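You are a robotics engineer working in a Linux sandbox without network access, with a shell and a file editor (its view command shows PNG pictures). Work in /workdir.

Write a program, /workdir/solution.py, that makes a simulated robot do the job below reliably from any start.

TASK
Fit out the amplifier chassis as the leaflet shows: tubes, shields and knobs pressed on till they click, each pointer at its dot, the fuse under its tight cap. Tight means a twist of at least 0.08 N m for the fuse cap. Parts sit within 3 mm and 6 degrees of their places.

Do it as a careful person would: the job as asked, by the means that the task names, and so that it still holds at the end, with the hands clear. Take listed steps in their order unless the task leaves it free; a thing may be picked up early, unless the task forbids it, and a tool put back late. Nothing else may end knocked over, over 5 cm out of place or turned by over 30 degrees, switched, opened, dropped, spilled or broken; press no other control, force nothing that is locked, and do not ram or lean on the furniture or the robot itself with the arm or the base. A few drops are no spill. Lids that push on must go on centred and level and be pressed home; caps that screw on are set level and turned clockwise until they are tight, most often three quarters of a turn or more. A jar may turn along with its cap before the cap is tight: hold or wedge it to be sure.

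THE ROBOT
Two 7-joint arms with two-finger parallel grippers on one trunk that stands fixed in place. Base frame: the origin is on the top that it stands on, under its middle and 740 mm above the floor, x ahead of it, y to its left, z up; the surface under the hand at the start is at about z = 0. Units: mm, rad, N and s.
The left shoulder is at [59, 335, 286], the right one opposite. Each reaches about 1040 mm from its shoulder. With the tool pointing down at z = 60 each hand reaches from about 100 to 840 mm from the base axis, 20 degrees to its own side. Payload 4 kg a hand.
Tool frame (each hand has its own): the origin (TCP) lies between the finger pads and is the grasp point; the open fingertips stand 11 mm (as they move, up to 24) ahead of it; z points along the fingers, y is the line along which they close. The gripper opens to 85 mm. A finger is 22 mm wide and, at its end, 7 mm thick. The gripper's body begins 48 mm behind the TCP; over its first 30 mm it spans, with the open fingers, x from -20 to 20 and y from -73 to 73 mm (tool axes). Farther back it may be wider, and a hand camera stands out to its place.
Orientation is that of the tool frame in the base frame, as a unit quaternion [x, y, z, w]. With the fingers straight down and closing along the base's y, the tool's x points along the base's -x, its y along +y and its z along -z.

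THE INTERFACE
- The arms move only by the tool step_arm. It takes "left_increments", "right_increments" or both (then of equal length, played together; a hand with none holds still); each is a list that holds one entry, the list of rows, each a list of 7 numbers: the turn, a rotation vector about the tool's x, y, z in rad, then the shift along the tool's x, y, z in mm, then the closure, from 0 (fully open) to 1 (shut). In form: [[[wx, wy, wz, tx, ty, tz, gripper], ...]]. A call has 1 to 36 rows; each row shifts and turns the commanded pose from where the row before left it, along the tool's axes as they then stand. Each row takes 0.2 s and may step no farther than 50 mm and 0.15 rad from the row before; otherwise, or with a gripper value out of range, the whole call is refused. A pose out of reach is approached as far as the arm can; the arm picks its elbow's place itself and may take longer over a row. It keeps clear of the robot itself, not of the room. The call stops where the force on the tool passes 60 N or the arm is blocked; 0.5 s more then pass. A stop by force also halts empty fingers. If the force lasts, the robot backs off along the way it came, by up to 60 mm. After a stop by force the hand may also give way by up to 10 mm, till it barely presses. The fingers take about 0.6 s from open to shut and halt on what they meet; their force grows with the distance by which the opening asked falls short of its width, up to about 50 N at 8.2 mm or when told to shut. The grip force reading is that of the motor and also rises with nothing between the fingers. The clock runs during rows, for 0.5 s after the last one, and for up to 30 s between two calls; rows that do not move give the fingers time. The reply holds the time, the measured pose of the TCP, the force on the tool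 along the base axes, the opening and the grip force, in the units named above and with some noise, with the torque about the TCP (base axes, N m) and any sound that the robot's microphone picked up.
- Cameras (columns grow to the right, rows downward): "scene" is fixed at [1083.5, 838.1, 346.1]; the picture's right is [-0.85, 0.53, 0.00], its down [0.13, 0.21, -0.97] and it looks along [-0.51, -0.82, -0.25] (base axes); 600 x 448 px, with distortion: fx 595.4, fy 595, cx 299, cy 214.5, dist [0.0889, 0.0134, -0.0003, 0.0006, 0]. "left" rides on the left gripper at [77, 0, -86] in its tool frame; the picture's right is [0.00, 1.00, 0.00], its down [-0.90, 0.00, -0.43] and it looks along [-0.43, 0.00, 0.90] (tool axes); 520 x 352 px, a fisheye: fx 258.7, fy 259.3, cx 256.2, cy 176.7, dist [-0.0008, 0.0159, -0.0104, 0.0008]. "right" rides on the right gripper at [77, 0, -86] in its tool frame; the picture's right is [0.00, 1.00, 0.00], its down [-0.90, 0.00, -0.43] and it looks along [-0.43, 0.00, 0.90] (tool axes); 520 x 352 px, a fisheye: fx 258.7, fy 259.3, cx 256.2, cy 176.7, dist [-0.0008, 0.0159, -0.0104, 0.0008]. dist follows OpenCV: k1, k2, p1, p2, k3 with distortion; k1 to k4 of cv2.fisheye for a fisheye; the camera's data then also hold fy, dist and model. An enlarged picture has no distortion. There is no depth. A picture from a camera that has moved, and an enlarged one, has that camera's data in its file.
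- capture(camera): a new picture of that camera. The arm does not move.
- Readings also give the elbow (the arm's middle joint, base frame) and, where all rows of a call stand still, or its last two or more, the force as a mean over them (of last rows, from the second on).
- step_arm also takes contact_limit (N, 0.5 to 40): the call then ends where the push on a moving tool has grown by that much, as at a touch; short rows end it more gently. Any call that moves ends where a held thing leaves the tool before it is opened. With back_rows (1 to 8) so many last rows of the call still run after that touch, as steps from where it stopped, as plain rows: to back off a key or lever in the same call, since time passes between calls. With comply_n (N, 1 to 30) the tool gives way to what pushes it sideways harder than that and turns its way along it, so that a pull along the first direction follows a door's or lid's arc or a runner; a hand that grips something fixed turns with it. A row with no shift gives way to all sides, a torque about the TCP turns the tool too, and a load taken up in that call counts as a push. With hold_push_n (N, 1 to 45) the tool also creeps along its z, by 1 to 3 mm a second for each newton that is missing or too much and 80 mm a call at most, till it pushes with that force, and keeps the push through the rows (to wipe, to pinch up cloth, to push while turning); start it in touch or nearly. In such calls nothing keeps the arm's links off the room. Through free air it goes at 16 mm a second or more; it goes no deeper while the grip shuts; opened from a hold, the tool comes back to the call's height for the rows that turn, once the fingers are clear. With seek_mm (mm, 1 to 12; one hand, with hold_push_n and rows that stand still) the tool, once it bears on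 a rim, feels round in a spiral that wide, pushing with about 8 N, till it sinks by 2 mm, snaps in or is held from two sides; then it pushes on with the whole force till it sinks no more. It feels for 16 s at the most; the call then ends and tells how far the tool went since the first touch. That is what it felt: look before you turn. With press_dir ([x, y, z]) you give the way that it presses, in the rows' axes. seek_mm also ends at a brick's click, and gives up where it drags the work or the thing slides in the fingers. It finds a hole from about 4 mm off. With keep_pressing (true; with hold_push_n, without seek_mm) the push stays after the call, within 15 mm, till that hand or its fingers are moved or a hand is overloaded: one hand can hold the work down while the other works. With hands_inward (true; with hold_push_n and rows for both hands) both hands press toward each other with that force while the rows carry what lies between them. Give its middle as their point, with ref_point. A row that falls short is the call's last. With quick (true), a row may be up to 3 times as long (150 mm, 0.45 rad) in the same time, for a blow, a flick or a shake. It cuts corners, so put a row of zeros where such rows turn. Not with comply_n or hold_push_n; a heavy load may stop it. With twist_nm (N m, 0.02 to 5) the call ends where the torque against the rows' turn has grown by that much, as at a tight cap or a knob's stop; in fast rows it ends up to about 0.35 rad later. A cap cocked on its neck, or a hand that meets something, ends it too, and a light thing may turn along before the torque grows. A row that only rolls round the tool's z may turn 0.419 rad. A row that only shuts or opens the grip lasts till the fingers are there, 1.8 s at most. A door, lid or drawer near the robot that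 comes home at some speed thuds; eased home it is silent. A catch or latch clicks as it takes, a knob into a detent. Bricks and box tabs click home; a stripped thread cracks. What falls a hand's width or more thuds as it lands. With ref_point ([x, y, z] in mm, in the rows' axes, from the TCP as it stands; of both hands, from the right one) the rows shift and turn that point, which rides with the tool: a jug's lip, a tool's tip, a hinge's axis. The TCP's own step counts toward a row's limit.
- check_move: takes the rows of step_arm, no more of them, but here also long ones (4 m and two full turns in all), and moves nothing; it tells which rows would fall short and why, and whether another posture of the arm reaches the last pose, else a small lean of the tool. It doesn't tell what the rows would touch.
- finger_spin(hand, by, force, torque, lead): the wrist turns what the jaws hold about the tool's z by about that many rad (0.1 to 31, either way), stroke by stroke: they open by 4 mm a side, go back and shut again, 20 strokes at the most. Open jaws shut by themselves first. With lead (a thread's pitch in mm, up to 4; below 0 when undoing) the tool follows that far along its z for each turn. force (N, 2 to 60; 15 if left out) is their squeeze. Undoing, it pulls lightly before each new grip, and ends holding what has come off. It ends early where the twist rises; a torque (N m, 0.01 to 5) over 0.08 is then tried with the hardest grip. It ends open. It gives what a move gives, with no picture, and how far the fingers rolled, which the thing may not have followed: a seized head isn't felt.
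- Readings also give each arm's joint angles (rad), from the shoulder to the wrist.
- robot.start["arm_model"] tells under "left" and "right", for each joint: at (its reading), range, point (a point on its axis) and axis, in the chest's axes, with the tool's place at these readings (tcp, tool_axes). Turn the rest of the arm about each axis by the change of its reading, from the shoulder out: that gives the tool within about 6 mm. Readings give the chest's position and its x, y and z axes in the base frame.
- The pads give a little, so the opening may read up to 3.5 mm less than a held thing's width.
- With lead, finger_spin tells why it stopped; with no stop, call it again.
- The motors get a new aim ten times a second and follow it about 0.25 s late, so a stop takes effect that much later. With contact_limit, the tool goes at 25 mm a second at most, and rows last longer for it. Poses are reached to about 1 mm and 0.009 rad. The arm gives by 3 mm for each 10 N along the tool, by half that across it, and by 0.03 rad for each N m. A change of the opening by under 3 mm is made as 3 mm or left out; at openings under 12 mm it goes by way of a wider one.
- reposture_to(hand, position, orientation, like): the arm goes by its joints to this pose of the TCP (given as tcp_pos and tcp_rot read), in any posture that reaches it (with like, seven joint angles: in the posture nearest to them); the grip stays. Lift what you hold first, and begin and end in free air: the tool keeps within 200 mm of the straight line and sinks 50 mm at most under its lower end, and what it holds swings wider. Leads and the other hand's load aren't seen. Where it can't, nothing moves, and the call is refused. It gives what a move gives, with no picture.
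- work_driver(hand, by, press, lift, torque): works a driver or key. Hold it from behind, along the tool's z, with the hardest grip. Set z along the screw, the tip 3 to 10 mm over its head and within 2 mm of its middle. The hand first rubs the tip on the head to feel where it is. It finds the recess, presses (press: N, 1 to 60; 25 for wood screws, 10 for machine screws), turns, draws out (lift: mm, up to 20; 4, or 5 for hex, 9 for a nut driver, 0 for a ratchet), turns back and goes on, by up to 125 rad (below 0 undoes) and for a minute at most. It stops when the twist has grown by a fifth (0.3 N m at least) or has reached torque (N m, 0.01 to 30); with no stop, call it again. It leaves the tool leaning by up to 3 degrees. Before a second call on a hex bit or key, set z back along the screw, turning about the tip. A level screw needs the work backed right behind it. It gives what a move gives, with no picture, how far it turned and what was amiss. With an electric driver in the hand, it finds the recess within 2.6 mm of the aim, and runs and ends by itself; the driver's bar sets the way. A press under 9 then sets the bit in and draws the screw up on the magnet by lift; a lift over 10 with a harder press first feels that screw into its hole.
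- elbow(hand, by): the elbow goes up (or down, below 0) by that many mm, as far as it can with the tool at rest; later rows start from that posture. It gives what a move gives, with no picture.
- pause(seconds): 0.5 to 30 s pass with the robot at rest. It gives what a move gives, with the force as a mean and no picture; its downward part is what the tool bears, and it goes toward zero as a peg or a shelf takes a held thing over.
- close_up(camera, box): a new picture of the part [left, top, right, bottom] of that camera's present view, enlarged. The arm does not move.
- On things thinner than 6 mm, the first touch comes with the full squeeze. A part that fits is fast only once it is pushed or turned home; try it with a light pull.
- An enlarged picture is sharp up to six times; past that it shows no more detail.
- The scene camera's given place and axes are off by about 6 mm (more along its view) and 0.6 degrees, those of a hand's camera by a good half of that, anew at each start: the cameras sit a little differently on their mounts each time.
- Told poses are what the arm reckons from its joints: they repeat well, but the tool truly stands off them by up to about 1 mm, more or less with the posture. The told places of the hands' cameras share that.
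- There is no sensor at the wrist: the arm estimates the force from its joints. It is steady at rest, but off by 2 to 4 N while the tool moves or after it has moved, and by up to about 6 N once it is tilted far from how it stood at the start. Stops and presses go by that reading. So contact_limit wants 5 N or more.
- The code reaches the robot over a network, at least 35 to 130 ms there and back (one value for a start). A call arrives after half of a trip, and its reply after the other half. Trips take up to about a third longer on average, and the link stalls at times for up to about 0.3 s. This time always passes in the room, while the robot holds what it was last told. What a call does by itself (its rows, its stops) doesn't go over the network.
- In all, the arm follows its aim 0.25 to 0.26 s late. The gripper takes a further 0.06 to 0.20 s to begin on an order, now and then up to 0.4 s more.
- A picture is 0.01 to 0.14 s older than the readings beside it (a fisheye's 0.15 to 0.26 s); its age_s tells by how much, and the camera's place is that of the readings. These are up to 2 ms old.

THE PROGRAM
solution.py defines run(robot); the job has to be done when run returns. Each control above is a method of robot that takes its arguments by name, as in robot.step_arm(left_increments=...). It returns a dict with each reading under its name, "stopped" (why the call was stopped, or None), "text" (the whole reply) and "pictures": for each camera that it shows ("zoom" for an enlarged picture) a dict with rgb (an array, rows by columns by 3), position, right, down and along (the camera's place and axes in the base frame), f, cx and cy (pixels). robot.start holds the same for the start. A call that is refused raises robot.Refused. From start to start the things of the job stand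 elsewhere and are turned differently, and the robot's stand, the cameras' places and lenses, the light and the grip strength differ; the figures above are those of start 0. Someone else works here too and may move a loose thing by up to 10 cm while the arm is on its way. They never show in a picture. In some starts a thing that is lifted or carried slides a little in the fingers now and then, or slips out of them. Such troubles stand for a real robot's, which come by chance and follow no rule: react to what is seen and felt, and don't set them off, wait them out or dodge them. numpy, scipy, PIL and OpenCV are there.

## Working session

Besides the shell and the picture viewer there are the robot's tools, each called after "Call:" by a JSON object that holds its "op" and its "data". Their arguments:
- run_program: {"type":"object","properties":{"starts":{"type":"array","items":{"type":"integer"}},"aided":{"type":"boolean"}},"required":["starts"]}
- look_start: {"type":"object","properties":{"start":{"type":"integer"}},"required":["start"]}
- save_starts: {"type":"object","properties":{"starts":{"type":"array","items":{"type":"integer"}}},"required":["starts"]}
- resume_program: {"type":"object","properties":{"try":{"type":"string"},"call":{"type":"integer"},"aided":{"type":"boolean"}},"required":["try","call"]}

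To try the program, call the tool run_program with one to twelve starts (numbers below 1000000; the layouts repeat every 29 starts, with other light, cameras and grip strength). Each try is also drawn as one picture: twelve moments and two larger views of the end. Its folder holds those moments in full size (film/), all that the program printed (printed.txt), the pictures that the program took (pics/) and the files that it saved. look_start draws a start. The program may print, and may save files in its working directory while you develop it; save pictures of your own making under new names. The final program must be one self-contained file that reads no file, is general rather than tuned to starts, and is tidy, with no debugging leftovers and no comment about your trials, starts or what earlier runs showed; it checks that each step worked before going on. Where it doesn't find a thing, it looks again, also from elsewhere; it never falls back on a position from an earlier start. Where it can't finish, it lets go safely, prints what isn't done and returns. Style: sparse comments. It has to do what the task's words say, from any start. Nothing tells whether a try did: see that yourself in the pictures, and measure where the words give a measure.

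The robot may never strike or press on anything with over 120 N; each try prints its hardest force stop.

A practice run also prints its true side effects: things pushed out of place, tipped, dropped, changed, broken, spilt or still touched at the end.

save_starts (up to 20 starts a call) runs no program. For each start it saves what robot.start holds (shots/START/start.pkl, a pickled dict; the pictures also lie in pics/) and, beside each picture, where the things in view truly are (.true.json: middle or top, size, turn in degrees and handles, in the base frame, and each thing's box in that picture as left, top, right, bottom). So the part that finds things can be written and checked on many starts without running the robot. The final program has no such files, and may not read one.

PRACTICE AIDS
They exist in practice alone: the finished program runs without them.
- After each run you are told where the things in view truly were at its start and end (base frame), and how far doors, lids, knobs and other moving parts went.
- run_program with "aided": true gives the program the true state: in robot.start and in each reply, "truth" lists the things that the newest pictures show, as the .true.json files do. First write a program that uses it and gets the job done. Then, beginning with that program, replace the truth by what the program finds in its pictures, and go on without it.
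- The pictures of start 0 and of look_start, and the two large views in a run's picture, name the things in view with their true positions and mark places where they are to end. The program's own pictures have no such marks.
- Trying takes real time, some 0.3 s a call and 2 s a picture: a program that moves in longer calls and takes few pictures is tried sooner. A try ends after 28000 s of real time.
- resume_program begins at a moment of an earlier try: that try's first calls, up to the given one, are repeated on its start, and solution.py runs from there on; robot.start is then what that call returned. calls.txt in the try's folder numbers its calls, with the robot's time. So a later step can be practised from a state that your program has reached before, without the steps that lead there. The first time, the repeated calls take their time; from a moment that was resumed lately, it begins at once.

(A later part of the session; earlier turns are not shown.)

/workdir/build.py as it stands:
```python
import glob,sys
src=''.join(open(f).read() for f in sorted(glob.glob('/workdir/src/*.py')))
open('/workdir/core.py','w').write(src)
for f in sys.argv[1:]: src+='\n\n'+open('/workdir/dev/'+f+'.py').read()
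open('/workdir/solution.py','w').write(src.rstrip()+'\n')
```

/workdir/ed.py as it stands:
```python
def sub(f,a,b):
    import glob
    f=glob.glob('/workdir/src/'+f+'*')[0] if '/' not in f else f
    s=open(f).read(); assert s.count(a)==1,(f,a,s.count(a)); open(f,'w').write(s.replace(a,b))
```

```bash
cd /workdir; cat src/80_job.py; cat dev/hooks.py dev/log.py dev/drops.py dev/resume.py
```

```text
# ---------------------------------------------------------------- the job

@dataclass
class Step:
    """A part, its place on the chassis, and the heights of its foot on the rim, surely past it, and seated."""
    kind: Kind
    place: tuple
    touch: float
    inside: float
    seated: float
    clicks: bool = True


STEPS = [Step(kind, place, 67.5, 61, 57) for kind, place in zip((RECTIFIER, POWER, POWER), OCTALS)] \
    + [Step(PREAMP, place, 65.5, 61, 58) for place in NOVALS] + [Step(SHIELD, place, 65, 60.5, 57) for place in NOVALS] \
    + [Step(FUSE, HOLDER, 75, 68, 63, False), Step(CAP, HOLDER, 76, 0, 72, False)] \
    + [Step(kind, place, 70.5, 62, 58) for kind, place in zip((RED, BLACK, BLACK, CREAM), SHAFTS)]
THREAD = 950.


class Fitter(Scout):
    """Takes the parts and puts them in."""

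    def __init__(self, rig):
        super().__init__(rig)
        self.held = self.in_hand = self.dropped = None
        self.chassis_moved, self.turned, self.attempts = False, 0., []

    def plan(self, part, seat, thorough):
        ready = not part.tilt or part.lying and part.kind not in KNOBS
        direct = cheapest(plan_seating(arm, part, seat, self.bench.solids(part)) for arm in self.arms if ready)
        if not thorough or self.bench.in_rack(part) or direct and direct.cost < 24:
            return direct
        shift = plan_shift(self.arms, part, seat, self.bench)
        return shift if shift and (not direct or shift.cost < direct.cost + 8) else direct

    def choose(self, step):
        """The plan for the handiest part of the kind that a close look confirms."""
        def effort(part):
            plan, tried = self.plan(part, seat, False), sum(norm(part.middle - point) < 30 for point in self.attempts)
            return (plan.cost if plan else 40) + 100 * max(0.45 - part.score, 0) + 10 * tried + part.floor

        seat = self.bench.chassis @ placed(*step.place, 180, step.seated)
        for part in sorted(self.bench.of_kind(step.kind), key=effort):
            found = self.inspect(part)
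            if not found and part.score > 0.45:
                self.look_round(part.middle)
                raise Trouble(f'a {step.kind.name} is not where it was')
            if plan := found and self.plan(found, seat, True):
                return plan
            if push := found and found.lying and found.score > 0.45 and plan_push(self.arms, found, self.bench):
                self.push(*push)
                self.look_round(found.middle)
                raise Trouble(f'the {step.kind.name} was hemmed in and has been pushed aside')
        self.search()
        raise Trouble(f'no {step.kind.name} could be taken')

    def push(self, arm, start, end):
        self.use(arm)
        arm.grip(0)
        arm.travel(start + LIFT * UP, self.solids())
        if arm.move(start, 5, contact_limit=9):
            arm.move(end, 4, contact_limit=9)
            arm.move(arm.aim + 4 * unit(start.p - end.p))
        arm.rise(LIFT)

    def take(self, plan):
        arm, part, hold = plan.arm, plan.part, plan.hold
        grasp = part.pose @ hold.tool
        self.attempts.append(part.middle)
        self.use(arm)
        arm.grip(hold.opening)
        arm.travel(grasp + LIFT * UP, self.solids())
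        self.confirm(arm, part)
        if not arm.move(grasp + 3 * UP, 10, contact_limit=12):
            arm.shunned.append(grasp)
            raise Trouble(f'the fingers met something over the {part.kind.name}')
        arm.settle(grasp)
        if not hold.width - 4.5 < arm.grip(0) < hold.opening - 5:
            raise Trouble(f'the fingers shut to {arm.gap:.1f} mm on the {part.kind.name}')
        self.bench.loose.remove(part)
        self.in_hand = centred(arm.pose.inverse() @ part.pose, part.kind, hold)
        if not arm.rise(LIFT):
            raise Trouble(f'what was taken for a {part.kind.name} does not come up')
        self.held = plan
        self.check_grip()

    def confirm(self, arm, part):
        """Makes sure that the part under the hand has not been moved."""
        view, screens = arm.look(part.middle, 70), self.bench.screens
        if view.shows(part.balls[0], screens).mean() > 0.6:
            if agreement([view], part.kind, part.pose[None], 3, screens)[0][0] < 0.35 * part.score:
                raise Trouble(f'the {part.kind.name} has been moved')

    def gripping(self):
        return self.held.arm.gap > self.held.hold.width - 4.5

    def check_grip(self):
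        if not self.gripping():
            raise Trouble(f'the {self.held.part.kind.name} slipped out')

    def load(self):
        """The held part where it is believed to be."""
        return replace(self.held.part, pose=self.held.arm.pose @ self.in_hand)

    def carry(self, goal, height):
        """Brings the held part that high over the goal."""
        arm = self.held.arm
        arm.travel(goal @ self.in_hand.inverse() + height * UP, self.solids(), Part(self.held.part.kind, self.in_hand).balls)
        self.check_grip()

    def let_go(self, pose, parts):
        plan, self.held = self.held, None
        plan.arm.move(Pose(plan.arm.pose.p, plan.arm.aim.R), still=1)
        plan.arm.grip(plan.hold.opening)
        parts.append(part := replace(plan.part, pose=pose, score=1., certainty=plan.part.certainty or 0.1))
        plan.arm.rise(max(2 * part.middle[2] - part.floor + 45 - plan.arm.pose.p[2], LIFT))

    def lay_down(self, goal):
        arm, part = self.held.arm, replace(self.held.part, pose=goal)
        self.carry(goal, LIFT)
        if self.bench.in_rack(part):
            self.enter(goal, RACK_TOP, RACK_TOP - 3)
        else:
            arm.move(goal @ self.in_hand.inverse() + 10 * UP, 12)
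            arm.move(arm.aim - 13 * UP, 2.5, still=1, contact_limit=7)
        self.check_grip()
        self.let_go(goal, self.bench.loose)

    def enter(self, goal, touch, inside):
        """Gets the foot of the held part past a rim at the height touch; above the height inside it feels for the hole."""
        arm = self.held.arm
        for width in (5, 7, 10):
            if arm.move(goal @ self.in_hand.inverse() + (touch - goal.p[2] + 5) * UP, 10, contact_limit=10):
                arm.settle(arm.aim)
                arm.move(arm.aim - (self.load().pose.p[2] - goal.p[2] + 3) * UP, 2.5, still=1, contact_limit=7)
            self.check_grip()
            if self.load().pose.p[2] < inside or arm.feel_for_hole(width):
                return True
        return False

    def check_chassis(self, view):
        """Makes sure that the chassis under the hand has not been moved."""
        chassis = self.bench.chassis
        hiding = self.tall_things(chassis) + self.load().solids
        if view.shows(chassis.apply(CHASSIS_EDGES[0]) + UP, hiding).sum() > 80:
            frame, share = fit_edges(view, chassis, CHASSIS_EDGES, hiding)
            if share < 0.4 or norm(frame.p - chassis.p) > 3:
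                self.chassis_moved = True
                raise Trouble('the chassis has been moved')

    def press_in(self, step):
        arm, seat, part = self.held.arm, self.held.goal, self.held.part
        self.carry(seat, rise_over(step.kind))
        view = arm.look(seat.p, 130)
        self.check_chassis(view)
        if step.kind in KNOBS:
            self.in_hand = self.in_hand @ placed(0, 0, pointer_turn([view], self.load()))
        heard = len(self.rig.sounds)
        for inside in (step.inside, 0):
            if not self.enter(seat, step.touch, inside):
                break
            if step.clicks and not self.rig.clicked(heard):
                arm.press(46)
            self.check_grip()
            if self.rig.clicked(heard) if step.clicks else self.load().pose.p[2] < step.seated + 7:
                return self.let_go(seat, self.bench.fitted)
        if arm.rise(rise_over(step.kind)):
            part.certainty = -1
            raise Trouble(f'the {step.kind.name} would not go in')
        self.let_go(seat, self.bench.fitted)

    def tighten(self, cap):
        """Turns the cap clockwise about its axis, stroke by stroke, till several strokes running are stopped early."""
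        arm, hold, sweep = plan_strokes(self.arms, cap, self.bench.solids(cap))
        self.use(arm)
        arm.grip(hold.opening)
        arm.travel(cap.pose @ hold.tool + LIFT * UP, self.solids())
        stalls, most = 0, self.turned + 2 * THREAD
        while stalls < (3 if self.turned > THREAD else 8):
            if self.turned > most:
                raise Trouble('the fuse cap does not get tight')
            axis = cap.pose - min(self.turned / 360, 3) * UP
            poses = [axis @ placed(0, 0, -angle) @ hold.tool for angle in np.linspace(0, sweep, int(sweep / 6) + 1)]
            if not arm.move(poses[0], 10, contact_limit=12):
                raise Trouble('the fingers met something over the fuse cap')
            arm.settle(poses[0])
            if abs(arm.grip(hold.width - 6) - hold.width) > 4:
                self.dropped, self.turned = self.bench.fitted.pop(), 0.
                raise Trouble('the fuse cap is not on its holder')
            free = arm.follow(poses[1:], twist_nm=0.25 + 0.04 * stalls * (self.turned < THREAD))
            done = wrap(poses[0].yaw - arm.pose.yaw)
            self.turned, stalls = self.turned + done, 0 if free or done > 30 else stalls + 1
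            arm.grip(hold.opening)
            arm.follow([pose for pose in poses if wrap(poses[0].yaw - pose.yaw) < done][:0:-1])
        arm.rise(LIFT)

    def free_hands(self):
        """Puts back what is held, or else lowers it onto whatever is under it, and gets the hands clear."""
        try:
            if self.held and self.gripping():
                self.lay_down(self.held.part.pose)
        except Trouble:
            if self.held and self.gripping():
                self.held.arm.move(self.held.arm.aim - self.load().floor * UP, 5, still=1, contact_limit=7)
        if self.held:
            self.dropped, self.held = self.load(), None
        for arm in self.busy:
            if arm.opening < max(arm.gap - 2, 1):
                arm.grip(float(np.clip(arm.gap + 10, 30, OPEN)))
            if arm.pose.p[2] < 150:
                arm.rise(LIFT)

    def recover(self):
        """Frees the hands after a mishap, and looks for what has been dropped or moved."""
        self.free_hands()
        if self.chassis_moved:
            self.bench.move_chassis(self.find_chassis())
            self.measure_chassis()
            self.chassis_moved = False
        if lost := self.dropped:
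            self.bench.fallen.add(lost.kind)
            known = len(self.bench.of_kind(lost.kind))
            self.look_round(lost.middle)
            self.dropped = None
            if len(self.bench.of_kind(lost.kind)) <= known:
                self.search()

    def persist(self, action, rounds):
        """Repeats the action, with a recovery after each mishap, till it returns True."""
        mishap = None
        for _ in range(rounds):
            try:
                if mishap:
                    self.recover()
                mishap = None
                if action():
                    return
            except Trouble as trouble:
                mishap = trouble
                print(f'Trying again: {trouble}.')
        raise Trouble(mishap or 'it takes too many tries')

    def advance(self, number):
        """Brings the step with this number one move further; True once it is done."""
        step, fitted = STEPS[number], self.bench.fitted
        if len(fitted) == number:
            plan = self.choose(step)
            self.take(plan)
            if not plan.seats:
                return self.lay_down(plan.goal)
            self.press_in(step)
        if step.kind is CAP:
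            self.tighten(fitted[-1])
        return True

    def withdraw(self):
        """Leaves the hands empty and away from the work."""
        for action in [self.free_hands] + [partial(self.park, arm) for arm in self.busy]:
            try:
                action()
            except Trouble as trouble:
                print(f'While withdrawing: {trouble}.')


def run(robot):
    fitter, done = Fitter(Rig(robot)), 0
    try:
        fitter.persist(fitter.start, 3)
        for done in range(len(STEPS)):
            fitter.persist(partial(fitter.advance, done), 14)
        print('All parts are fitted.')
    except Trouble as trouble:
        print(f'Stopped: {trouble}. Not done: {", ".join(step.kind.name for step in STEPS[done:])}.')
    fitter.withdraw()
import pickle as _pk
_n=[0];_look=Arm.look
def look(self,*a,**k):
    v=_look(self,*a,**k);_n[0]+=1
    import inspect
    tag=inspect.stack()[1].function
    _pk.dump(dict(pic=v.lens,side=self.side,gap=float(self.reading('finger_gap')),err=self.mount_error,mount=(self.mount.p,self.mount.R),tag=tag,truth=self.rig.last_truth,note=getattr(self.rig,'note',None)),open(f'v{_n[0]:03d}.pkl','wb'))
    v.n=_n[0]
    return v
Arm.look=look
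_call=Rig.call
def call(self,name,**k):
    try: r=_call(self,name,**k)
    except Refusal as e:
        print('  REFUSED',getattr(self,'count',0),np.round(k.get('position',0)),np.round(k.get('like',0),2),self.reply[k.get('hand','left')+'_joint angles'],e);raise
    if hasattr(self,'seen'): self.seen.update({(t['name'],tuple(np.round(np.array(t['centre'])/15))):t for t in r.get('truth') or []})
    self.last_truth=r.get('truth');self.count=getattr(self,'count',0)+1
    extra=[l[:160] for l in r['text'].split('\n') if not l.startswith(('left_','right_','time','chest','taken')) and 'joints allow' not in l and 'times; it' not in l]
    if name in('step_arm','reposture_to','finger_spin'):
        h=k.get('hand') or ('left' if 'left_increments' in k else 'right');a=self.arms[h=='right']
        q=r[h+'_joint angles']
        with open('moves.txt','a') as f: print(self.count,name[:4],h[0],r['time'],r[h+'_tcp_pos'],'e',(a.pose.p-(a.aim.p if name=='step_arm' else k.get('position',a.aim.p))).round(1).tolist(),'F',r[h+'_contact_force'],'Mz',round(float(a.pose.z@r[h+'_moment']),2),'gap',r[h+'_finger_gap'],'q',[round(x,1) for x in q],('dq',round(float(np.abs(np.subtract(q,k['like'])).max()),2)) if 'like' in k else '',extra or '',file=f)
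    extra=[e[:70] for e in extra if 'changed by as much' not in e and 'snap' not in e and 'sank and' not in e and 'push on' not in e]
    if extra: print('  call',self.count,extra)
    return r
Rig.call=call

_MODEL={'left': {'at': [-0.13701, 0.27576, -0.68836, 1.57813, 0.17733, 1.35228, 2.5693], 'range': [[-3.05433, 3.05433], [-2.19911, 2.19911], [-3.05433, 3.05433], [0.03491, 2.53073], [-3.05433, 3.05433], [-2.04204, 2.04204], [-3.05433, 3.05433]], 'point': [[60.0, 330.0, -128.3], [59.3, 335.3, 0.0], [115.1, 349.5, 202.5], [168.7, 351.9, 406.0], [336.6, 236.4, 361.8], [423.5, 180.3, 338.8], [423.2, 180.1, 171.3]], 'axis': [[0.0, 0.0, -1.0], [-0.1365, 0.9906, 0.0], [0.2697, 0.0372, 0.9622], [0.5001, 0.8485, -0.1729], [0.8209, -0.5281, -0.2173], [0.5409, 0.8411, -0.0007], [-0.0008, -0.0003, -1.0]], 'slides': [False, False, False, False, False, False, False], 'tcp': [423.1, 180.1, 29.3], 'tool_axes': [[-1.0, -0.0008, 0.0008], [-0.0008, 1.0, -0.0003], [-0.0008, -0.0003, -1.0]]}, 'right': {'at': [-0.13596, 0.27088, -0.72955, 1.40098, 0.17959, 1.53694, 2.56075], 'range': [[-3.05433, 3.05433], [-2.19911, 2.19911], [-3.05433, 3.05433], [0.03491, 2.53073], [-3.05433, 3.05433], [-2.04204, 2.04204], [-3.05433, 3.05433]], 'point': [[60.0, -330.0, -128.3], [59.3, -335.3, 0.0], [114.2, -349.3, 202.7], [166.5, -351.6, 406.6], [337.2, -232.0, 400.7], [425.6, -173.7, 397.1], [425.6, -173.6, 229.7]], 'axis': [[0.0, 0.0, 1.0], [0.1355, 0.9908, 0.0], [-0.2651, 0.0363, -0.9635], [-0.5352, 0.8257, 0.1783], [-0.8353, -0.5487, 0.0337], [-0.5491, 0.8358, -0.0002], [-0.0003, 0.0001, 1.0]], 'slides': [False, False, False, False, False, False, False], 'tcp': [425.6, -173.6, 87.6], 'tool_axes': [[-1.0, -0.0005, -0.0003], [-0.0005, 1.0, -0.0001], [0.0003, -0.0001, -1.0]]}}
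_init=Rig.__init__
def init(self,robot):
    self.last_truth=robot.start.get('truth')
    if robot.start['time']>0:
        st=dict(robot.pause(seconds=0.5));st['arm_model']=_MODEL
        st['pictures']={s:robot.capture(camera=s)['pictures'][s] for s in('left','right')}
        robot.start=st;self.resumed=True
    _init(self,robot)
    if hasattr(self,'resumed'):
        for a in self.arms: a.opening=0. if a.reading('grasp_force')>20 else float(min(85,a.reading('finger_gap')))
Rig.__init__=init
import builtins as _b,time as _time
def print(*a,**k):
    if 'file' in k: return _b.print(*a,**k)
    with open('log.txt','a') as f: _b.print(*a,file=f)
    if str(a[0]).startswith(('Trying','Stopped','All','While')): _b.print(str(a[0])[:110])
def _true(rig,kind,near):
    names={'fuse':'cartridge fuse'};n=names.get(kind.name,kind.name.replace(' knob',' pointer knob'))
    L=[t for t in rig.last_truth or [] if t['name']==n]
    return min(L,key=lambda t:norm(vec(*t['centre'])-near),default=None)
def _err(f,label,pose,kind):
    m=pose.at(0,0,kind.length/2);t=_true(f.rig,kind,m)
    if t:
        e=t['centre']-m;tl=np.degrees(np.arccos(pose.z[2].clip(-1,1)));yw=round(wrap(t['yaw']+90-pose.yaw)) if kind in KNOBS else 0
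        print(f'   [{label}]',kind.name,e.round(1),'tilt',t['tilt'],'/',round(float(tl),1),'yaw',yw,'!!' if norm(e)>3.2 or abs(t['tilt']-tl)>3 or abs(yw)>4 else '')
def _note(self,p): self.rig.note=(p.kind.name,p.pose.p.tolist(),p.pose.R.tolist())
_confirm=Fitter.confirm
def confirm(self,arm,part):
    _note(self,part);_err(self,'pick',part.pose,part.kind);_confirm(self,arm,part);self.rig.note=None
Fitter.confirm=confirm
_take=Fitter.take
def take(self,plan):
    print(' ',self.rig.count,plan.part.kind.name,plan.arm.side,'seat' if plan.seats else f'shift to {plan.goal.p[:2].round()}',plan.part.middle.round(),plan.part.tilt,'cost',round(plan.cost),'score',round(plan.part.score,2));return _take(self,plan)
Fitter.take=take
_carry=Fitter.carry
def carry(self,goal,h):
    _carry(self,goal,h);p=self.load();_err(self,'held',p.pose,p.kind);_note(self,p)
Fitter.carry=carry
_let=Fitter.let_go
def let_go(self,pose,parts):
    print('   release off',(self.load().pose.p-pose.p).round(1));return _let(self,pose,parts)
Fitter.let_go=let_go
_feel=Arm.feel_for_hole
def feel(self,w):
    z=self.pose.p[2];r=_feel(self,w);print('   SEEK',self.rig.count,w,r);return r
Arm.feel_for_hole=feel
_follow=Arm.follow
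def follow(self,poses,still=0,**o):
    y=self.pose.yaw;r=_follow(self,poses,still,**o)
    if 'twist_nm' in o: print('   stroke',round(wrap(y-self.pose.yaw)),r,self.reading('moment'),[(t['centre'][2],t['yaw']) for t in self.rig.last_truth or [] if t['name']=='fuse cap'])
    return r
Arm.follow=follow
_recover=Fitter.recover
def recover(self):
    p=self.held and not self.gripping() and self.load()
    if p: print('   DROP',self.rig.count,p.kind.name,'from',self.held.part.middle.round(),'at',p.middle.round(),'seats',self.held.seats)
    self.rig.seen={};_recover(self)
    if p: print('   dropped now',[(t['centre'],t['tilt']) for t in self.rig.seen.values() if t['name'].replace('pointer ','').replace('cartridge ','')==p.kind.name],'seen',[(q.middle.round().tolist(),q.tilt,round(float(q.score),2)) for q in self.bench.of_kind(p.kind)])
Fitter.recover=recover
_fit=Fitter.advance;_last=[None]
def advance(self,n):
    self.rig.note=None
    if n<len(self.bench.fitted)-1: return True
    if n!=_last[0]: print(f'== {STEPS[n].kind.name} call {self.rig.count} cpu {_time.process_time():.0f}')
    _last[0]=n
    return _fit(self,n)
Fitter.advance=advance
def _dump(self,name):
    b=self.bench;P=lambda p:(p.p,p.R)
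    _pk.dump(dict(chassis=P(b.chassis),rack=P(b.rack),leaflets=[P(f) for f in b.leaflets],away=b.clutter[0].away.astype('f4'),origin=b.sheet.origin,top=b.top,bare=b.bare,stand=b.stand,foreign=b.foreign,fallen=[k.name for k in b.fallen],
        loose=[(p.kind.name,P(p.pose),p.score,p.area) for p in b.loose],fitted=[(p.kind.name,P(p.pose),1,0) for p in b.fitted],
        arms=[(a.side,a.mount_error,a.bench_colour,P(a.mount)) for a in self.arms],call=self.rig.count,n=_n[0]),open(name,'wb'))
_choose=Fitter.choose
def choose(self,step):
    _dump(self,f's{self.rig.count:04d}.pkl');return _choose(self,step)
Fitter.choose=choose
_inspect=Fitter.inspect
def inspect(self,part):
    _note(self,part);r=_inspect(self,part);self.rig.note=None
    if r is None: print('   not confirmed',part.kind.name,part.middle.round(),round(part.score,2),'view',_n[0],[(p.kind.name,p.middle.round(),round(p.score,2)) for p in self.bench.loose if norm(p.middle-part.middle)<60])
    return r
Fitter.inspect=inspect
_search=Fitter.search
def search(self):
    print('   SEARCH',self.rig.count,_n[0]);_search(self)
Fitter.search=search
_CFG=eval(open('/workdir/dev/drops.txt').read())
STEPS[:]=[STEPS[i] for i in _CFG['steps']]
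_rng=np.random.default_rng(_CFG.get('seed',0));_drops={}
_carry2=Fitter.carry
def carry(self,goal,h):
    n=len(self.bench.fitted);arm=self.held.arm
    if _drops.get(n,0)<_CFG['per'] and not self.held.part.tilt*(self.held.part.kind.length<30):
        if not _drops: globals()['_rng']=np.random.default_rng(int(self.bench.chassis.p[0]+self.bench.chassis.p[1])+_CFG.get('seed',0))
        _drops[n]=_drops.get(n,0)+1;f=_rng.choice(_CFG['where'])
        if f>0:
            r=np.array(arm.route(goal@self.in_hand.inverse()+h*UP,self.solids(),Part(self.held.part.kind,self.in_hand).balls,3))
            L=np.r_[0,np.cumsum(np.abs(np.diff(r,axis=0)).max(1))];s=f*L[-1];q=np.array([np.interp(s,L,c) for c in r.T]);r=[*r[L<s],q]
            for a,b in zip(r,r[1:]): arm.swing(a,b)
        else:
            t=arm.aim;arm.move(Pose(t.p+_rng.uniform(0,25)*UP,t.R@turn('y',_rng.uniform(-25,25))))
        print('   INJECT',f);arm.grip(self.held.hold.opening+4);arm.follow([],still=3);arm.grip(0);self.check_grip()
    _carry2(self,goal,h)
Fitter.carry=carry
_persist=Fitter.persist
def persist(self,action,rounds):
    try: _persist(self,action,min(rounds,_CFG.get('rounds',10)))
    except Trouble as t:
        if not hasattr(action,'args'): raise
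        n=action.args[0];print('Stopped step',n,t);self.free_hands();self.dropped=None
        if len(self.bench.fitted)==n: self.bench.fitted.append(Part(STEPS[n].kind,placed(0,0,0,-500)))
Fitter.persist=persist
if not _CFG.get('tighten'): Fitter.tighten=lambda self,cap:None
import os
_RES=open('/workdir/dev/res.txt').read().split()
def _start(self):
    d=_pk.load(open(_RES[0],'rb'));KN={k.name:k for k in (RECTIFIER,POWER,PREAMP,SHIELD,FUSE,CAP,*KNOBS)}
    b=self.bench=Bench(Pose(*d['chassis']));b.sheet=Sheet((200,1000),d['origin'][1]+vec(0,1400-1e-3),4)
    b.rack=Pose(*d['rack']);b.leaflets=[Pose(*x) for x in d['leaflets']];b.top,b.bare,b.stand=d['top'],d['bare'],d['stand']
    b.clutter=[Clutter(b.sheet,d['away']<1)]
    b.loose,b.fitted=([Part(KN[n],Pose(*p),sc,a) for n,p,sc,a in d[k]] for k in('loose','fitted'))
    b.foreign=d.get('foreign',(b.sheet.xy[...,0]<380));b.fallen={KN[n] for n in d.get('fallen',[])};self.sweeps=1
    self.arms=[]
    for side,err,col,m in d['arms']:
        a=self.rig.arms[side=='right'];a.mount_error,a.bench_colour,a.mount=err,col,Pose(*m);self.arms.append(a)
    self.busy={a for a in self.arms if a.pose.p[2]<400};self.rig.count=d['call']+3
    return True
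Fitter.start=_start
STEPS[:]=STEPS[:len(_pk.load(open(_RES[0],'rb'))['fitted'])+(int(_RES[1]) if len(_RES)>1 else 99)]
```

```bash
cd /workdir; export OMP_NUM_THREADS=1 OPENBLAS_NUM_THREADS=1; python3 - <<'E'
from ed import sub
sub('45',"            mask = cv2.erode(mask, np.ones((1, 1), np.uint8))\n","")
E
cp -r src /tmp/src_032; python3 build.py; python3 -c "import solution"; ls ds | head -3; ls runs; df -h /workdir | tail -1; du -sh runs
```

```text
0
1
10
002_start1
004_start8
005_start0
006_start0
007_start0
008_start0
009_start0
010_start0
011_start0
011_start28
012_start0
012_start1
012_start10
012_start11
012_start2
012_start3
012_start4
012_start5
012_start6
012_start7
012_start8
012_start9
013_start12
013_start13
013_start14
013_start15
013_start16
013_start17
013_start18
013_start19
013_start20
014_start21
014_start22
014_start23
014_start24
014_start25
014_start26
014_start27
014_start28
015_start0
016_start0
017_start0
018_start0
019_start0
020_start0
021_start0
022_start0
022_start23
022_start28
023_start9
024_start9
025_start9
026_start9
027_start0
027_start1
027_start2
027_start3
028_start0
028_start1
028_start2
028_start3
028_start4
028_start5
029_start10
029_start11
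029_start12
029_start3
029_start4
029_start6
029_start7
029_start8
030_start13
030_start14
030_start15
030_start16
030_start17
030_start18
030_start19
030_start20
031_start21
031_start22
031_start23
031_start24
031_start25
031_start26
031_start27
031_start28
032_start0
032_start19
032_start24
/dev/vda        252G  6.8G   75G   9% /
5.3G	runs
```

Call:
{"op": "run_program", "data": {"starts": [33,35]}}

```text
start 33: the program ran to its end; ended at 1763 s after 953 calls; force stops 1, the hardest at 75 N; side effects: none; picture: runs/033_start33/film.png
truly, at the start (base frame, mm): amplifier chassis middle [700.0, 70.0, 58.0], turned 90.0 degrees; cartridge fuse middle [772.0, -206.0, 22.0], turned 90.0 degrees; rectifier tube middle [665.0, -235.0, 48.0], turned 90.0 degrees; power tube middle [669.0, -369.0, 16.0], turned -13.0 degrees; power tube middle [608.0, -169.0, 16.0], turned 18.0 degrees; preamp tube middle [730.0, -293.0, 41.0], turned 90.0 degrees; preamp tube middle [730.0, -235.0, 41.0], turned 90.0 degrees; preamp tube middle [703.0, -138.0, 11.0], turned 93.0 degrees; tube shield middle [749.0, 295.0, 15.0], turned -62.0 degrees; tube shield middle [572.0, 348.0, 32.0], turned 98.0 degrees; tube shield middle [530.0, 451.0, 32.0], turned 55.0 degrees; fuse cap middle [819.0, 324.0, 12.0], turned 71.0 degrees; red pointer knob middle [695.0, 379.0, 9.0], turned 114.0 degrees; black pointer knob middle [830.0, 274.0, 9.0], turned 82.0 degrees; black pointer knob middle [753.0, 370.0, 9.0], turned -163.0 degrees; cream pointer knob middle [647.0, 295.0, 9.0], turned -117.0 degrees
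truly, at the end (base frame, mm): amplifier chassis middle [700.0, 70.0, 58.0], turned 90.0 degrees; rectifier tube middle [644.0, 10.0, 95.0], turned 140.0 degrees; power tube middle [644.0, 70.0, 101.0], turned -80.0 degrees; power tube middle [644.0, 130.0, 101.0], turned 92.0 degrees; preamp tube middle [702.0, 40.0, 86.0], turned 60.0 degrees; preamp tube middle [702.0, 100.0, 86.0], turned 50.0 degrees; preamp tube middle [702.0, 160.0, 86.0], turned 117.0 degrees; tube shield middle [702.0, 160.0, 89.0], turned 134.0 degrees; tube shield middle [702.0, 40.0, 89.0], turned 20.0 degrees; tube shield middle [702.0, 100.0, 89.0], turned -34.0 degrees; fuse cap middle [712.0, -55.0, 81.0], turned 23.0 degrees; red pointer knob middle [758.0, -20.0, 67.0], turned 90.0 degrees; black pointer knob middle [758.0, 100.0, 67.0], turned 90.0 degrees; black pointer knob middle [758.0, 40.0, 67.0], turned 90.0 degrees; cream pointer knob middle [758.0, 160.0, 67.0], turned 89.0 degrees; pickup leaflet middle [474.0, -430.0, 133.0], turned -90.0 degrees
Trying again: reposture_to was refused: it found no way there; nothing moved.
Trying again: the arm was held up on its way.
Trying again: the fingers shut to 0.0 mm on the preamp tube.
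Trying again: the tube shield has been moved.
All parts are fitted.

start 35: the program ran to its end; ended at 1682 s after 883 calls; force stops 0; side effects: none; picture: runs/033_start35/film.png
truly, at the start (base frame, mm): amplifier chassis middle [646.0, 416.0, 58.0], turned 90.0 degrees; cartridge fuse middle [748.0, 142.0, 22.0], turned 88.0 degrees; rectifier tube middle [640.0, 116.0, 48.0], turned 88.0 degrees; power tube middle [564.0, -25.0, 16.0], turned -114.0 degrees; power tube middle [565.0, 157.0, 16.0], turned 7.0 degrees; preamp tube middle [688.0, -39.0, 11.0], turned -120.0 degrees; preamp tube middle [705.0, 115.0, 41.0], turned 88.0 degrees; preamp tube middle [706.0, 173.0, 41.0], turned 88.0 degrees; tube shield middle [572.0, 651.0, 15.0], turned 4.0 degrees; tube shield middle [465.0, 735.0, 15.0], turned 39.0 degrees; tube shield middle [639.0, 766.0, 15.0], turned -173.0 degrees; fuse cap middle [764.0, 803.0, 12.0], turned 80.0 degrees; red pointer knob middle [723.0, 728.0, 9.0], turned -5.0 degrees; black pointer knob middle [774.0, 529.0, 9.0], turned -102.0 degrees; black pointer knob middle [549.0, 725.0, 9.0], turned -108.0 degrees; cream pointer knob middle [626.0, 707.0, 9.0], turned 73.0 degrees
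truly, at the end (base frame, mm): amplifier chassis middle [646.0, 416.0, 58.0], turned 90.0 degrees; rectifier tube middle [590.0, 356.0, 95.0], turned 170.0 degrees; power tube middle [590.0, 476.0, 101.0], turned 81.0 degrees; power tube middle [590.0, 416.0, 101.0], turned 80.0 degrees; preamp tube middle [649.0, 506.0, 86.0], turned -47.0 degrees; preamp tube middle [648.0, 446.0, 86.0], turned 110.0 degrees; preamp tube middle [648.0, 386.0, 86.0], turned 100.0 degrees; tube shield middle [649.0, 506.0, 89.0], turned -57.0 degrees; tube shield middle [648.0, 446.0, 89.0], turned -80.0 degrees; tube shield middle [648.0, 386.0, 89.0], turned -70.0 degrees; fuse cap middle [658.0, 291.0, 81.0], turned -42.0 degrees; red pointer knob middle [704.0, 326.0, 67.0], turned 91.0 degrees; black pointer knob middle [704.0, 446.0, 67.0], turned 90.0 degrees; black pointer knob middle [704.0, 386.0, 67.0], turned 91.0 degrees; cream pointer knob middle [705.0, 506.0, 67.0], turned 90.0 degrees; amplifier leaflet middle [407.0, 370.0, 133.0], turned 87.0 degrees
Trying again: the fuse cap would not go in.
All parts are fitted.
```

```bash
cd /workdir; ls runs/033_start33 | head; head -c 1500 runs/033_start33/calls.txt; grep -n -i "refus\|stop" runs/033_start33/calls.txt | cut -c1-260 | head -30
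```

```text
calls.txt
film
film.png
pics
printed.txt
solution.py
1 1.0 s step_arm
2 2.0 s step_arm
3 9.7 s reposture_to
4 10.5 s step_arm
5 19.0 s reposture_to
6 19.8 s step_arm
7 19.9 s capture
8 23.8 s reposture_to
9 24.6 s step_arm
10 24.7 s close_up
11 27.4 s reposture_to
12 28.2 s step_arm
13 28.4 s capture
14 31.3 s reposture_to
15 32.9 s step_arm
16 33.0 s capture
17 33.1 s close_up
18 35.8 s reposture_to
19 36.6 s step_arm
20 36.7 s capture
21 36.8 s close_up
22 38.7 s reposture_to
23 39.5 s step_arm
24 39.6 s capture
25 39.7 s close_up
26 42.1 s reposture_to
27 42.9 s step_arm
28 43.0 s capture
29 46.1 s reposture_to
30 46.9 s step_arm
31 50.3 s reposture_to
32 51.1 s step_arm
33 51.2 s capture
34 53.6 s reposture_to
35 54.4 s step_arm
36 54.5 s capture
37 54.6 s close_up
38 57.2 s reposture_to
39 58.0 s step_arm
40 58.1 s capture
41 58.2 s close_up
42 60.3 s reposture_to
43 61.1 s step_arm
44 61.2 s capture
45 61.3 s close_up
46 63.5 s reposture_to
47 64.3 s step_arm
48 64.4 s capture
49 64.5 s close_up
50 66.6 s reposture_to
51 67.4 s step_arm
52 67.5 s capture
53 73.0 s reposture_to
54 73.8 s step_arm
55 74.1 s close_up
56 78.6 s reposture_to
57 79.4 s step_arm
58 79.5 s close_up
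59 84.1 s reposture_to
60 85.7 s step_arm
61 85.8 s close_up
62 90.2 s reposture_to
63 91.1 s step_arm
64 91.2 s close_up
65 93.1 s reposture_to
66 93.9 s step_arm
67 94.0 s close_up
68 98.4 s reposture_to
69 99.2 s step_arm
70 99.3 s close_up
71 102.8 s reposture_to
72 105.1 s reposture_to
73 106.7 s step_arm
74 109.9 s reposture_to
75 110.7 s step_ar
```

View /workdir/runs/033_start33/film.png

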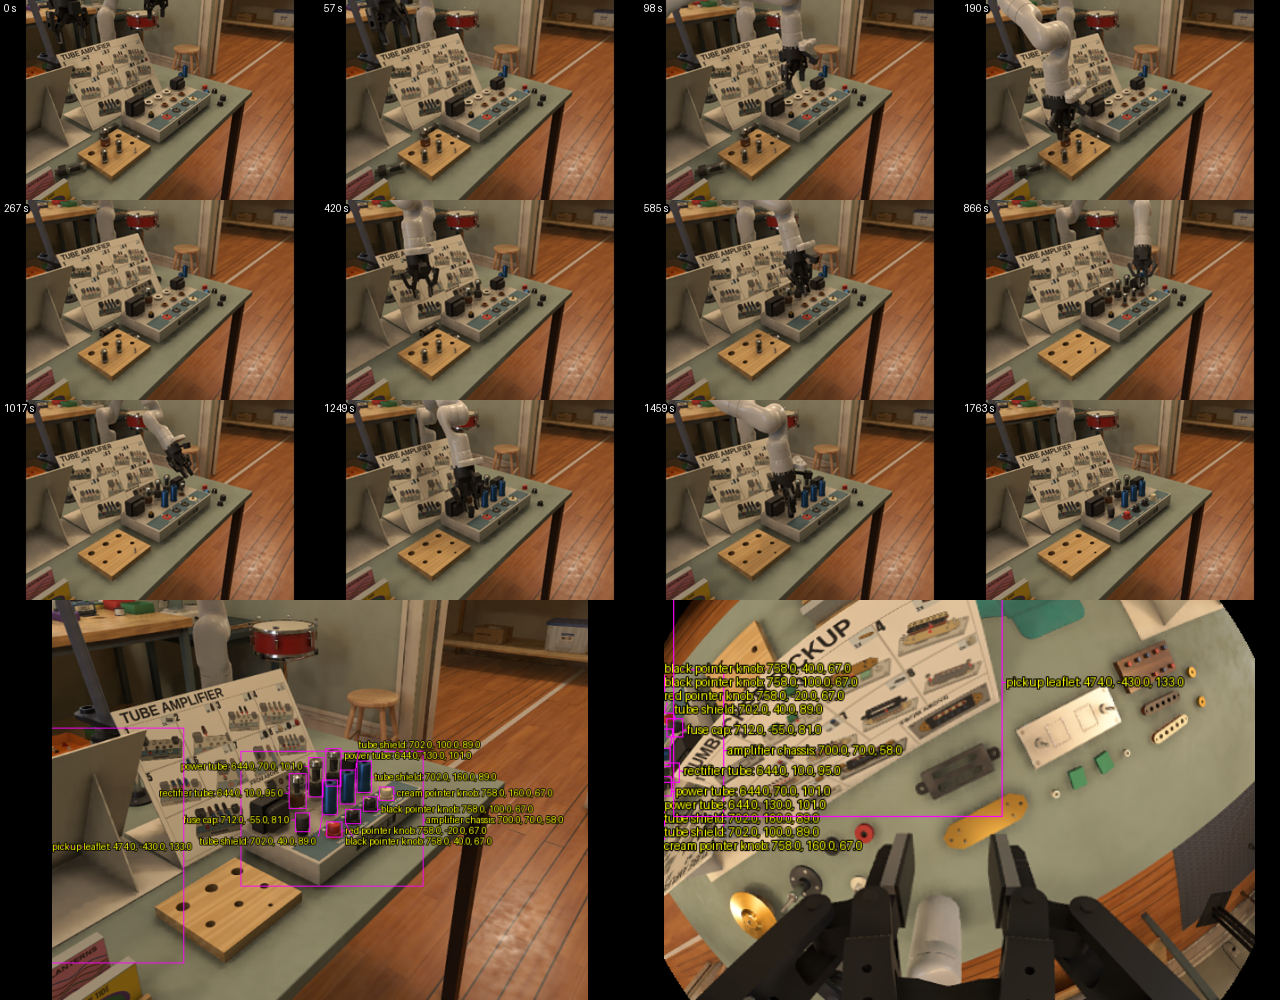

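```bash
cd /workdir; export OMP_NUM_THREADS=1 OPENBLAS_NUM_THREADS=1; python3 build.py hooks log; cat ev.py; cat off.py; cat t49.py t50.py
```

```text
"""short event list of runs"""
import sys,glob,re
for d in sys.argv[1:]:
    L=open(d+'/log.txt').read().splitlines();print('#',d,len([l for l in L if l.startswith('==')]),'steps; shifts',len([l for l in L if 'shift to' in l]),'seeks',len([l for l in L if 'SEEK' in l]),'refused',len([l for l in L if 'REFUSED' in l]),'strokes',sum(int(l.split()[1]) for l in L if 'stroke' in l),[l for l in L if l.startswith('==')][-1:])
    for l in L:
        if re.search(r'!!|DROP|dropped|SEARCH|not conf|Trying|Stopped|SEEK.*False|stopped \(|heard',l) and 'twist' not in l: print('   ',l.strip()[:170])
import pickle,glob,json,numpy as np,cv2,types,os
from core import *
from mont import mont
np.set_printoptions(precision=2,suppress=True,linewidth=200)
class FakeRobot:
    class Refused(Exception): pass
    def __init__(s,start): s.start=start
def rig_of(s):
    return Rig(FakeRobot(pickle.load(open(f'/workdir/shots/{s%29}/start.pkl','rb'))))
def load_view(f,rig,own_err=False):
    d=pickle.load(open(f,'rb'));arm=rig.arms[d['side']=='right']
    rig.reply=dict(rig.reply);rig.reply[d['side']+'_finger_gap']=d['gap']
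    if own_err: arm.mount_error=d['err']
    v=View(d['pic'],arm);v.d=d;v.name=f;return v
def views(s,rig=None):
    rig=rig or rig_of(s)
    return rig,[load_view(f,rig) for f in sorted(glob.glob(f'/workdir/ds/{s}/v*.pkl'))]
def truth(s):
    out={}
    L=[t for f in sorted(glob.glob(f'/workdir/ds/{s}/v*.pkl')) for t in pickle.load(open(f,'rb'))['truth'] or []]
    for t in L: out[(t['name'],tuple(t['centre']))]=t
    return list(out.values())
def true_chassis(s):
    t=[t for t in truth(s) if 'chassis' in t['name']][0]
    return placed(*t['centre'][:2],t['yaw']-90)@placed(1.2,0)
def bgr(v): return np.ascontiguousarray(v.lens['rgb'][...,::-1]).copy()
def draw_pts(im,v,P,c=(0,255,0),k=1):
    for q in v.project(np.array(P,float).reshape(-1,3)):
        if np.isfinite(q).all() and np.abs(q).max()<3000: cv2.circle(im,tuple(int(x) for x in np.round((q+.5)*k-.5)),0,c,-1)
def draw_box(im,v,b,c=(0,255,0),k=1):
    C=b.corners()
    for i in range(8):
        for j in (1,2,4):
            if not i&j: draw_pts(im,v,np.linspace(C[i],C[i|j],40),c,k)
ERRS=pickle.load(open('/workdir/errs.pkl','rb')) if os.path.exists('/workdir/errs.pkl') else {}
def setup(s):
    rig,V=views(s);C=true_chassis(s)
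    for a in rig.arms:
        a.mount_error=ERRS.get((s,a.side),np.zeros(6))
        mine=[v for v in V if v.arm is a]
        if mine: a.bench_colour=bench_colour(mine[0],C)
    return rig,V,C
KINDS={'rectifier tube':RECTIFIER,'power tube':POWER,'preamp tube':PREAMP,'tube shield':SHIELD,'cartridge fuse':FUSE,'fuse cap':CAP,'red pointer knob':RED,'black pointer knob':BLACK,'cream pointer knob':CREAM}
def true_parts(s):
    out=[]
    for t in truth(s):
        k=KINDS.get(t['name'])
        if k: 
            c=np.array(t['centre'])
            if not any(o[0] is k and norm(o[1]-c)<8 for o in out): out.append((k,c,k.length>40 and c[2]<20,t))
    return out
def replay(d):
    s=int(d.rstrip('/').split('start')[-1]);rig=rig_of(s)
    V=[load_view(f,rig) for f in sorted(glob.glob(d+'/v*.pkl'))]
    for v in V:
        v.arm.mount=Pose(*v.d['mount'])
    C=true_chassis(s%29)
    for a in rig.arms:
        mine=[v for v in V if v.arm is a and v.d['tag']=='sweep']
        if mine:
            a.bench_colour=bench_colour(mine[0],C)
            later=[v for v in V if v.arm is a and v.d['err'].any()]
            if later: a.mount_error=later[0].d['err']
            else: calibrate(a,[v for v in V if v.arm is a and v.d['tag']=='calibrate'],C,chassis_solids(C)[1:5])
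    S=[v for v in V if v.d['tag']=='sweep' and not v.d['err'].any()]
    return s,rig,V,C,[v for v in S if v.lens.get('model')=='fisheye'],[v for v in S if v.lens.get('model')!='fisheye']
KN={k.name:k for k in KINDS.values()}
def load_state(f):
    d=pickle.load(open(f,'rb'));s=int(f.split('start')[-1].split('/')[0]);rig=rig_of(s);F=Fitter(rig)
    b=F.bench=Bench(Pose(*d['chassis']));b.sheet=Sheet((200,1000),d['origin'][1]+vec(0,1400-1e-3),4)
    b.rack=Pose(*d['rack']);b.leaflets=[Pose(*x) for x in d['leaflets']];b.top,b.bare,b.stand=d['top'],d['bare'],d['stand']
    b.clutter=[Clutter(b.sheet,d['away']<1)]
    b.loose,b.fitted=([Part(KN[n],Pose(*p),sc,a) for n,p,sc,a in d[k]] for k in('loose','fitted'))
    b.foreign=d.get('foreign',(b.sheet.xy[...,0]<380));b.fallen={KN[n] for n in d.get('fallen',[])}
    F.arms=[]
    for side,err,col,m in d['arms']:
        a=rig.arms[side=='right'];a.mount_error,a.bench_colour,a.mount=err,col,Pose(*m);F.arms.append(a)
    F.d=d;return F
def put(arm,tool,gap=85.):
    r=arm.rig.reply=dict(arm.rig.reply);q=arm.solve(tool)
    r[arm.side+'_tcp_pos']=tool.p;r[arm.side+'_tcp_rot']=Rotation.from_matrix(tool.R).as_quat();r[arm.side+'_joint angles']=q;r[arm.side+'_finger_gap']=gap;arm.aim=tool
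def noted(v):
    n=v.d['note'];return n and Part(KN[n[0]],Pose(np.array(n[1]),np.array(n[2])))
def truth_near(v,p,r=10):
    n={'fuse':'cartridge fuse'}.get(p.kind.name,p.kind.name.replace(' knob',' pointer knob'))
    T=[t for t in v.d['truth'] or [] if t['name']==n and norm(np.array(t['centre'])-p.middle)<r];return T[0] if T else None
from off import *
import sys
SM={'fuse cap':CAP,'red pointer knob':RED,'black pointer knob':BLACK,'cream pointer knob':CREAM}
def cases(d):
    s=int(d.split('start')[-1]);rig=rig_of(s);C=true_chassis(s%29);out={}
    for f in sorted(glob.glob(d+'/v*.pkl')):
        dd=pickle.load(open(f,'rb'));arm=rig.arms[dd['side']=='right']
        if arm.bench_colour is None and dd['tag']=='sweep': arm.bench_colour=bench_colour(load_view(f,rig),C)
        if dd['tag']!='examine': continue
        v=load_view(f,rig,True);arm.mount=Pose(*dd['mount'])
        for t in dd['truth'] or []:
            P=vec(*t['centre'])
            if t['name'] in SM and norm(v.eye.p-P)<300 and v.shows(P+grid((-18,18),(-18,18),[0])).all():
                out.setdefault((t['name'],*t['centre'],t['tilt'],t['yaw']),[]).append(v)
    return out
def crop(v,P,r=28,n=150):
    u=v.project(P[None])[0];k=int(r*v.lens['f']/norm(v.eye.p-P))
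    return cv2.resize(cv2.getRectSubPix(bgr(v),(2*k,2*k),tuple(map(float,u))),(n,n),interpolation=cv2.INTER_CUBIC)
if __name__=='__main__':
    ims=[]
    for d in sys.argv[1:]:
        last=None
        for k,vs in cases(d).items():
            if k[4]>10 and len(vs)>1 and not(last and last[0]==k[0] and norm(vec(*k[1:4])-last[1:4])<6):
                last=k
                for v in vs[:2]:
                    im=crop(v,vec(*k[1:4]));im=np.clip(255*(im/255.)**.7,0,255).astype('u1');cv2.putText(im,f'{k[0][:5]} {k[4]} z{k[3]:.0f}',(2,12),0,.4,(255,255,255));ims.append(im)
    print(len(ims));mont(ims[:60],'v/m.png',10,1)
from t49 import *
import time
rng=np.random.default_rng(0)
for d in sys.argv[1:]:
    last=[]
    for k,vs in cases(d).items():
        if len(vs)<2 or any(l[0]==k[0] and l[4]==k[4] and norm(vec(*k[1:4])-l[1:4])<6 for l in last): continue
        last.append(k);kind=SM[k[0]];P=vec(*k[1:4]);tilt=90*round(k[4]/90);floor=0 if P[2]<30 else 54
        if '032' in d and tilt==0 and kind in(RED,CREAM): continue
        if '032' not in d and kind in(RED,CREAM): continue
        t=time.time();Q=P+np.r_[rng.uniform(-3,3,2),0]
        F=[traced(vs[:2],c,Q,tl,floor) for c in([CAP,BLACK] if kind in(CAP,BLACK) else [kind]) for tl in(0,90,180)]
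        b=max(F,key=lambda p:p.score)
        print(d[-2:],k[0][:5],k[4],floor,' '.join(f'{p.score:.2f}' for p in F),'OK' if b.kind is kind and b.tilt==tilt else 'WRONG',(b.middle-P).round(1),round(time.time()-t,1))
```

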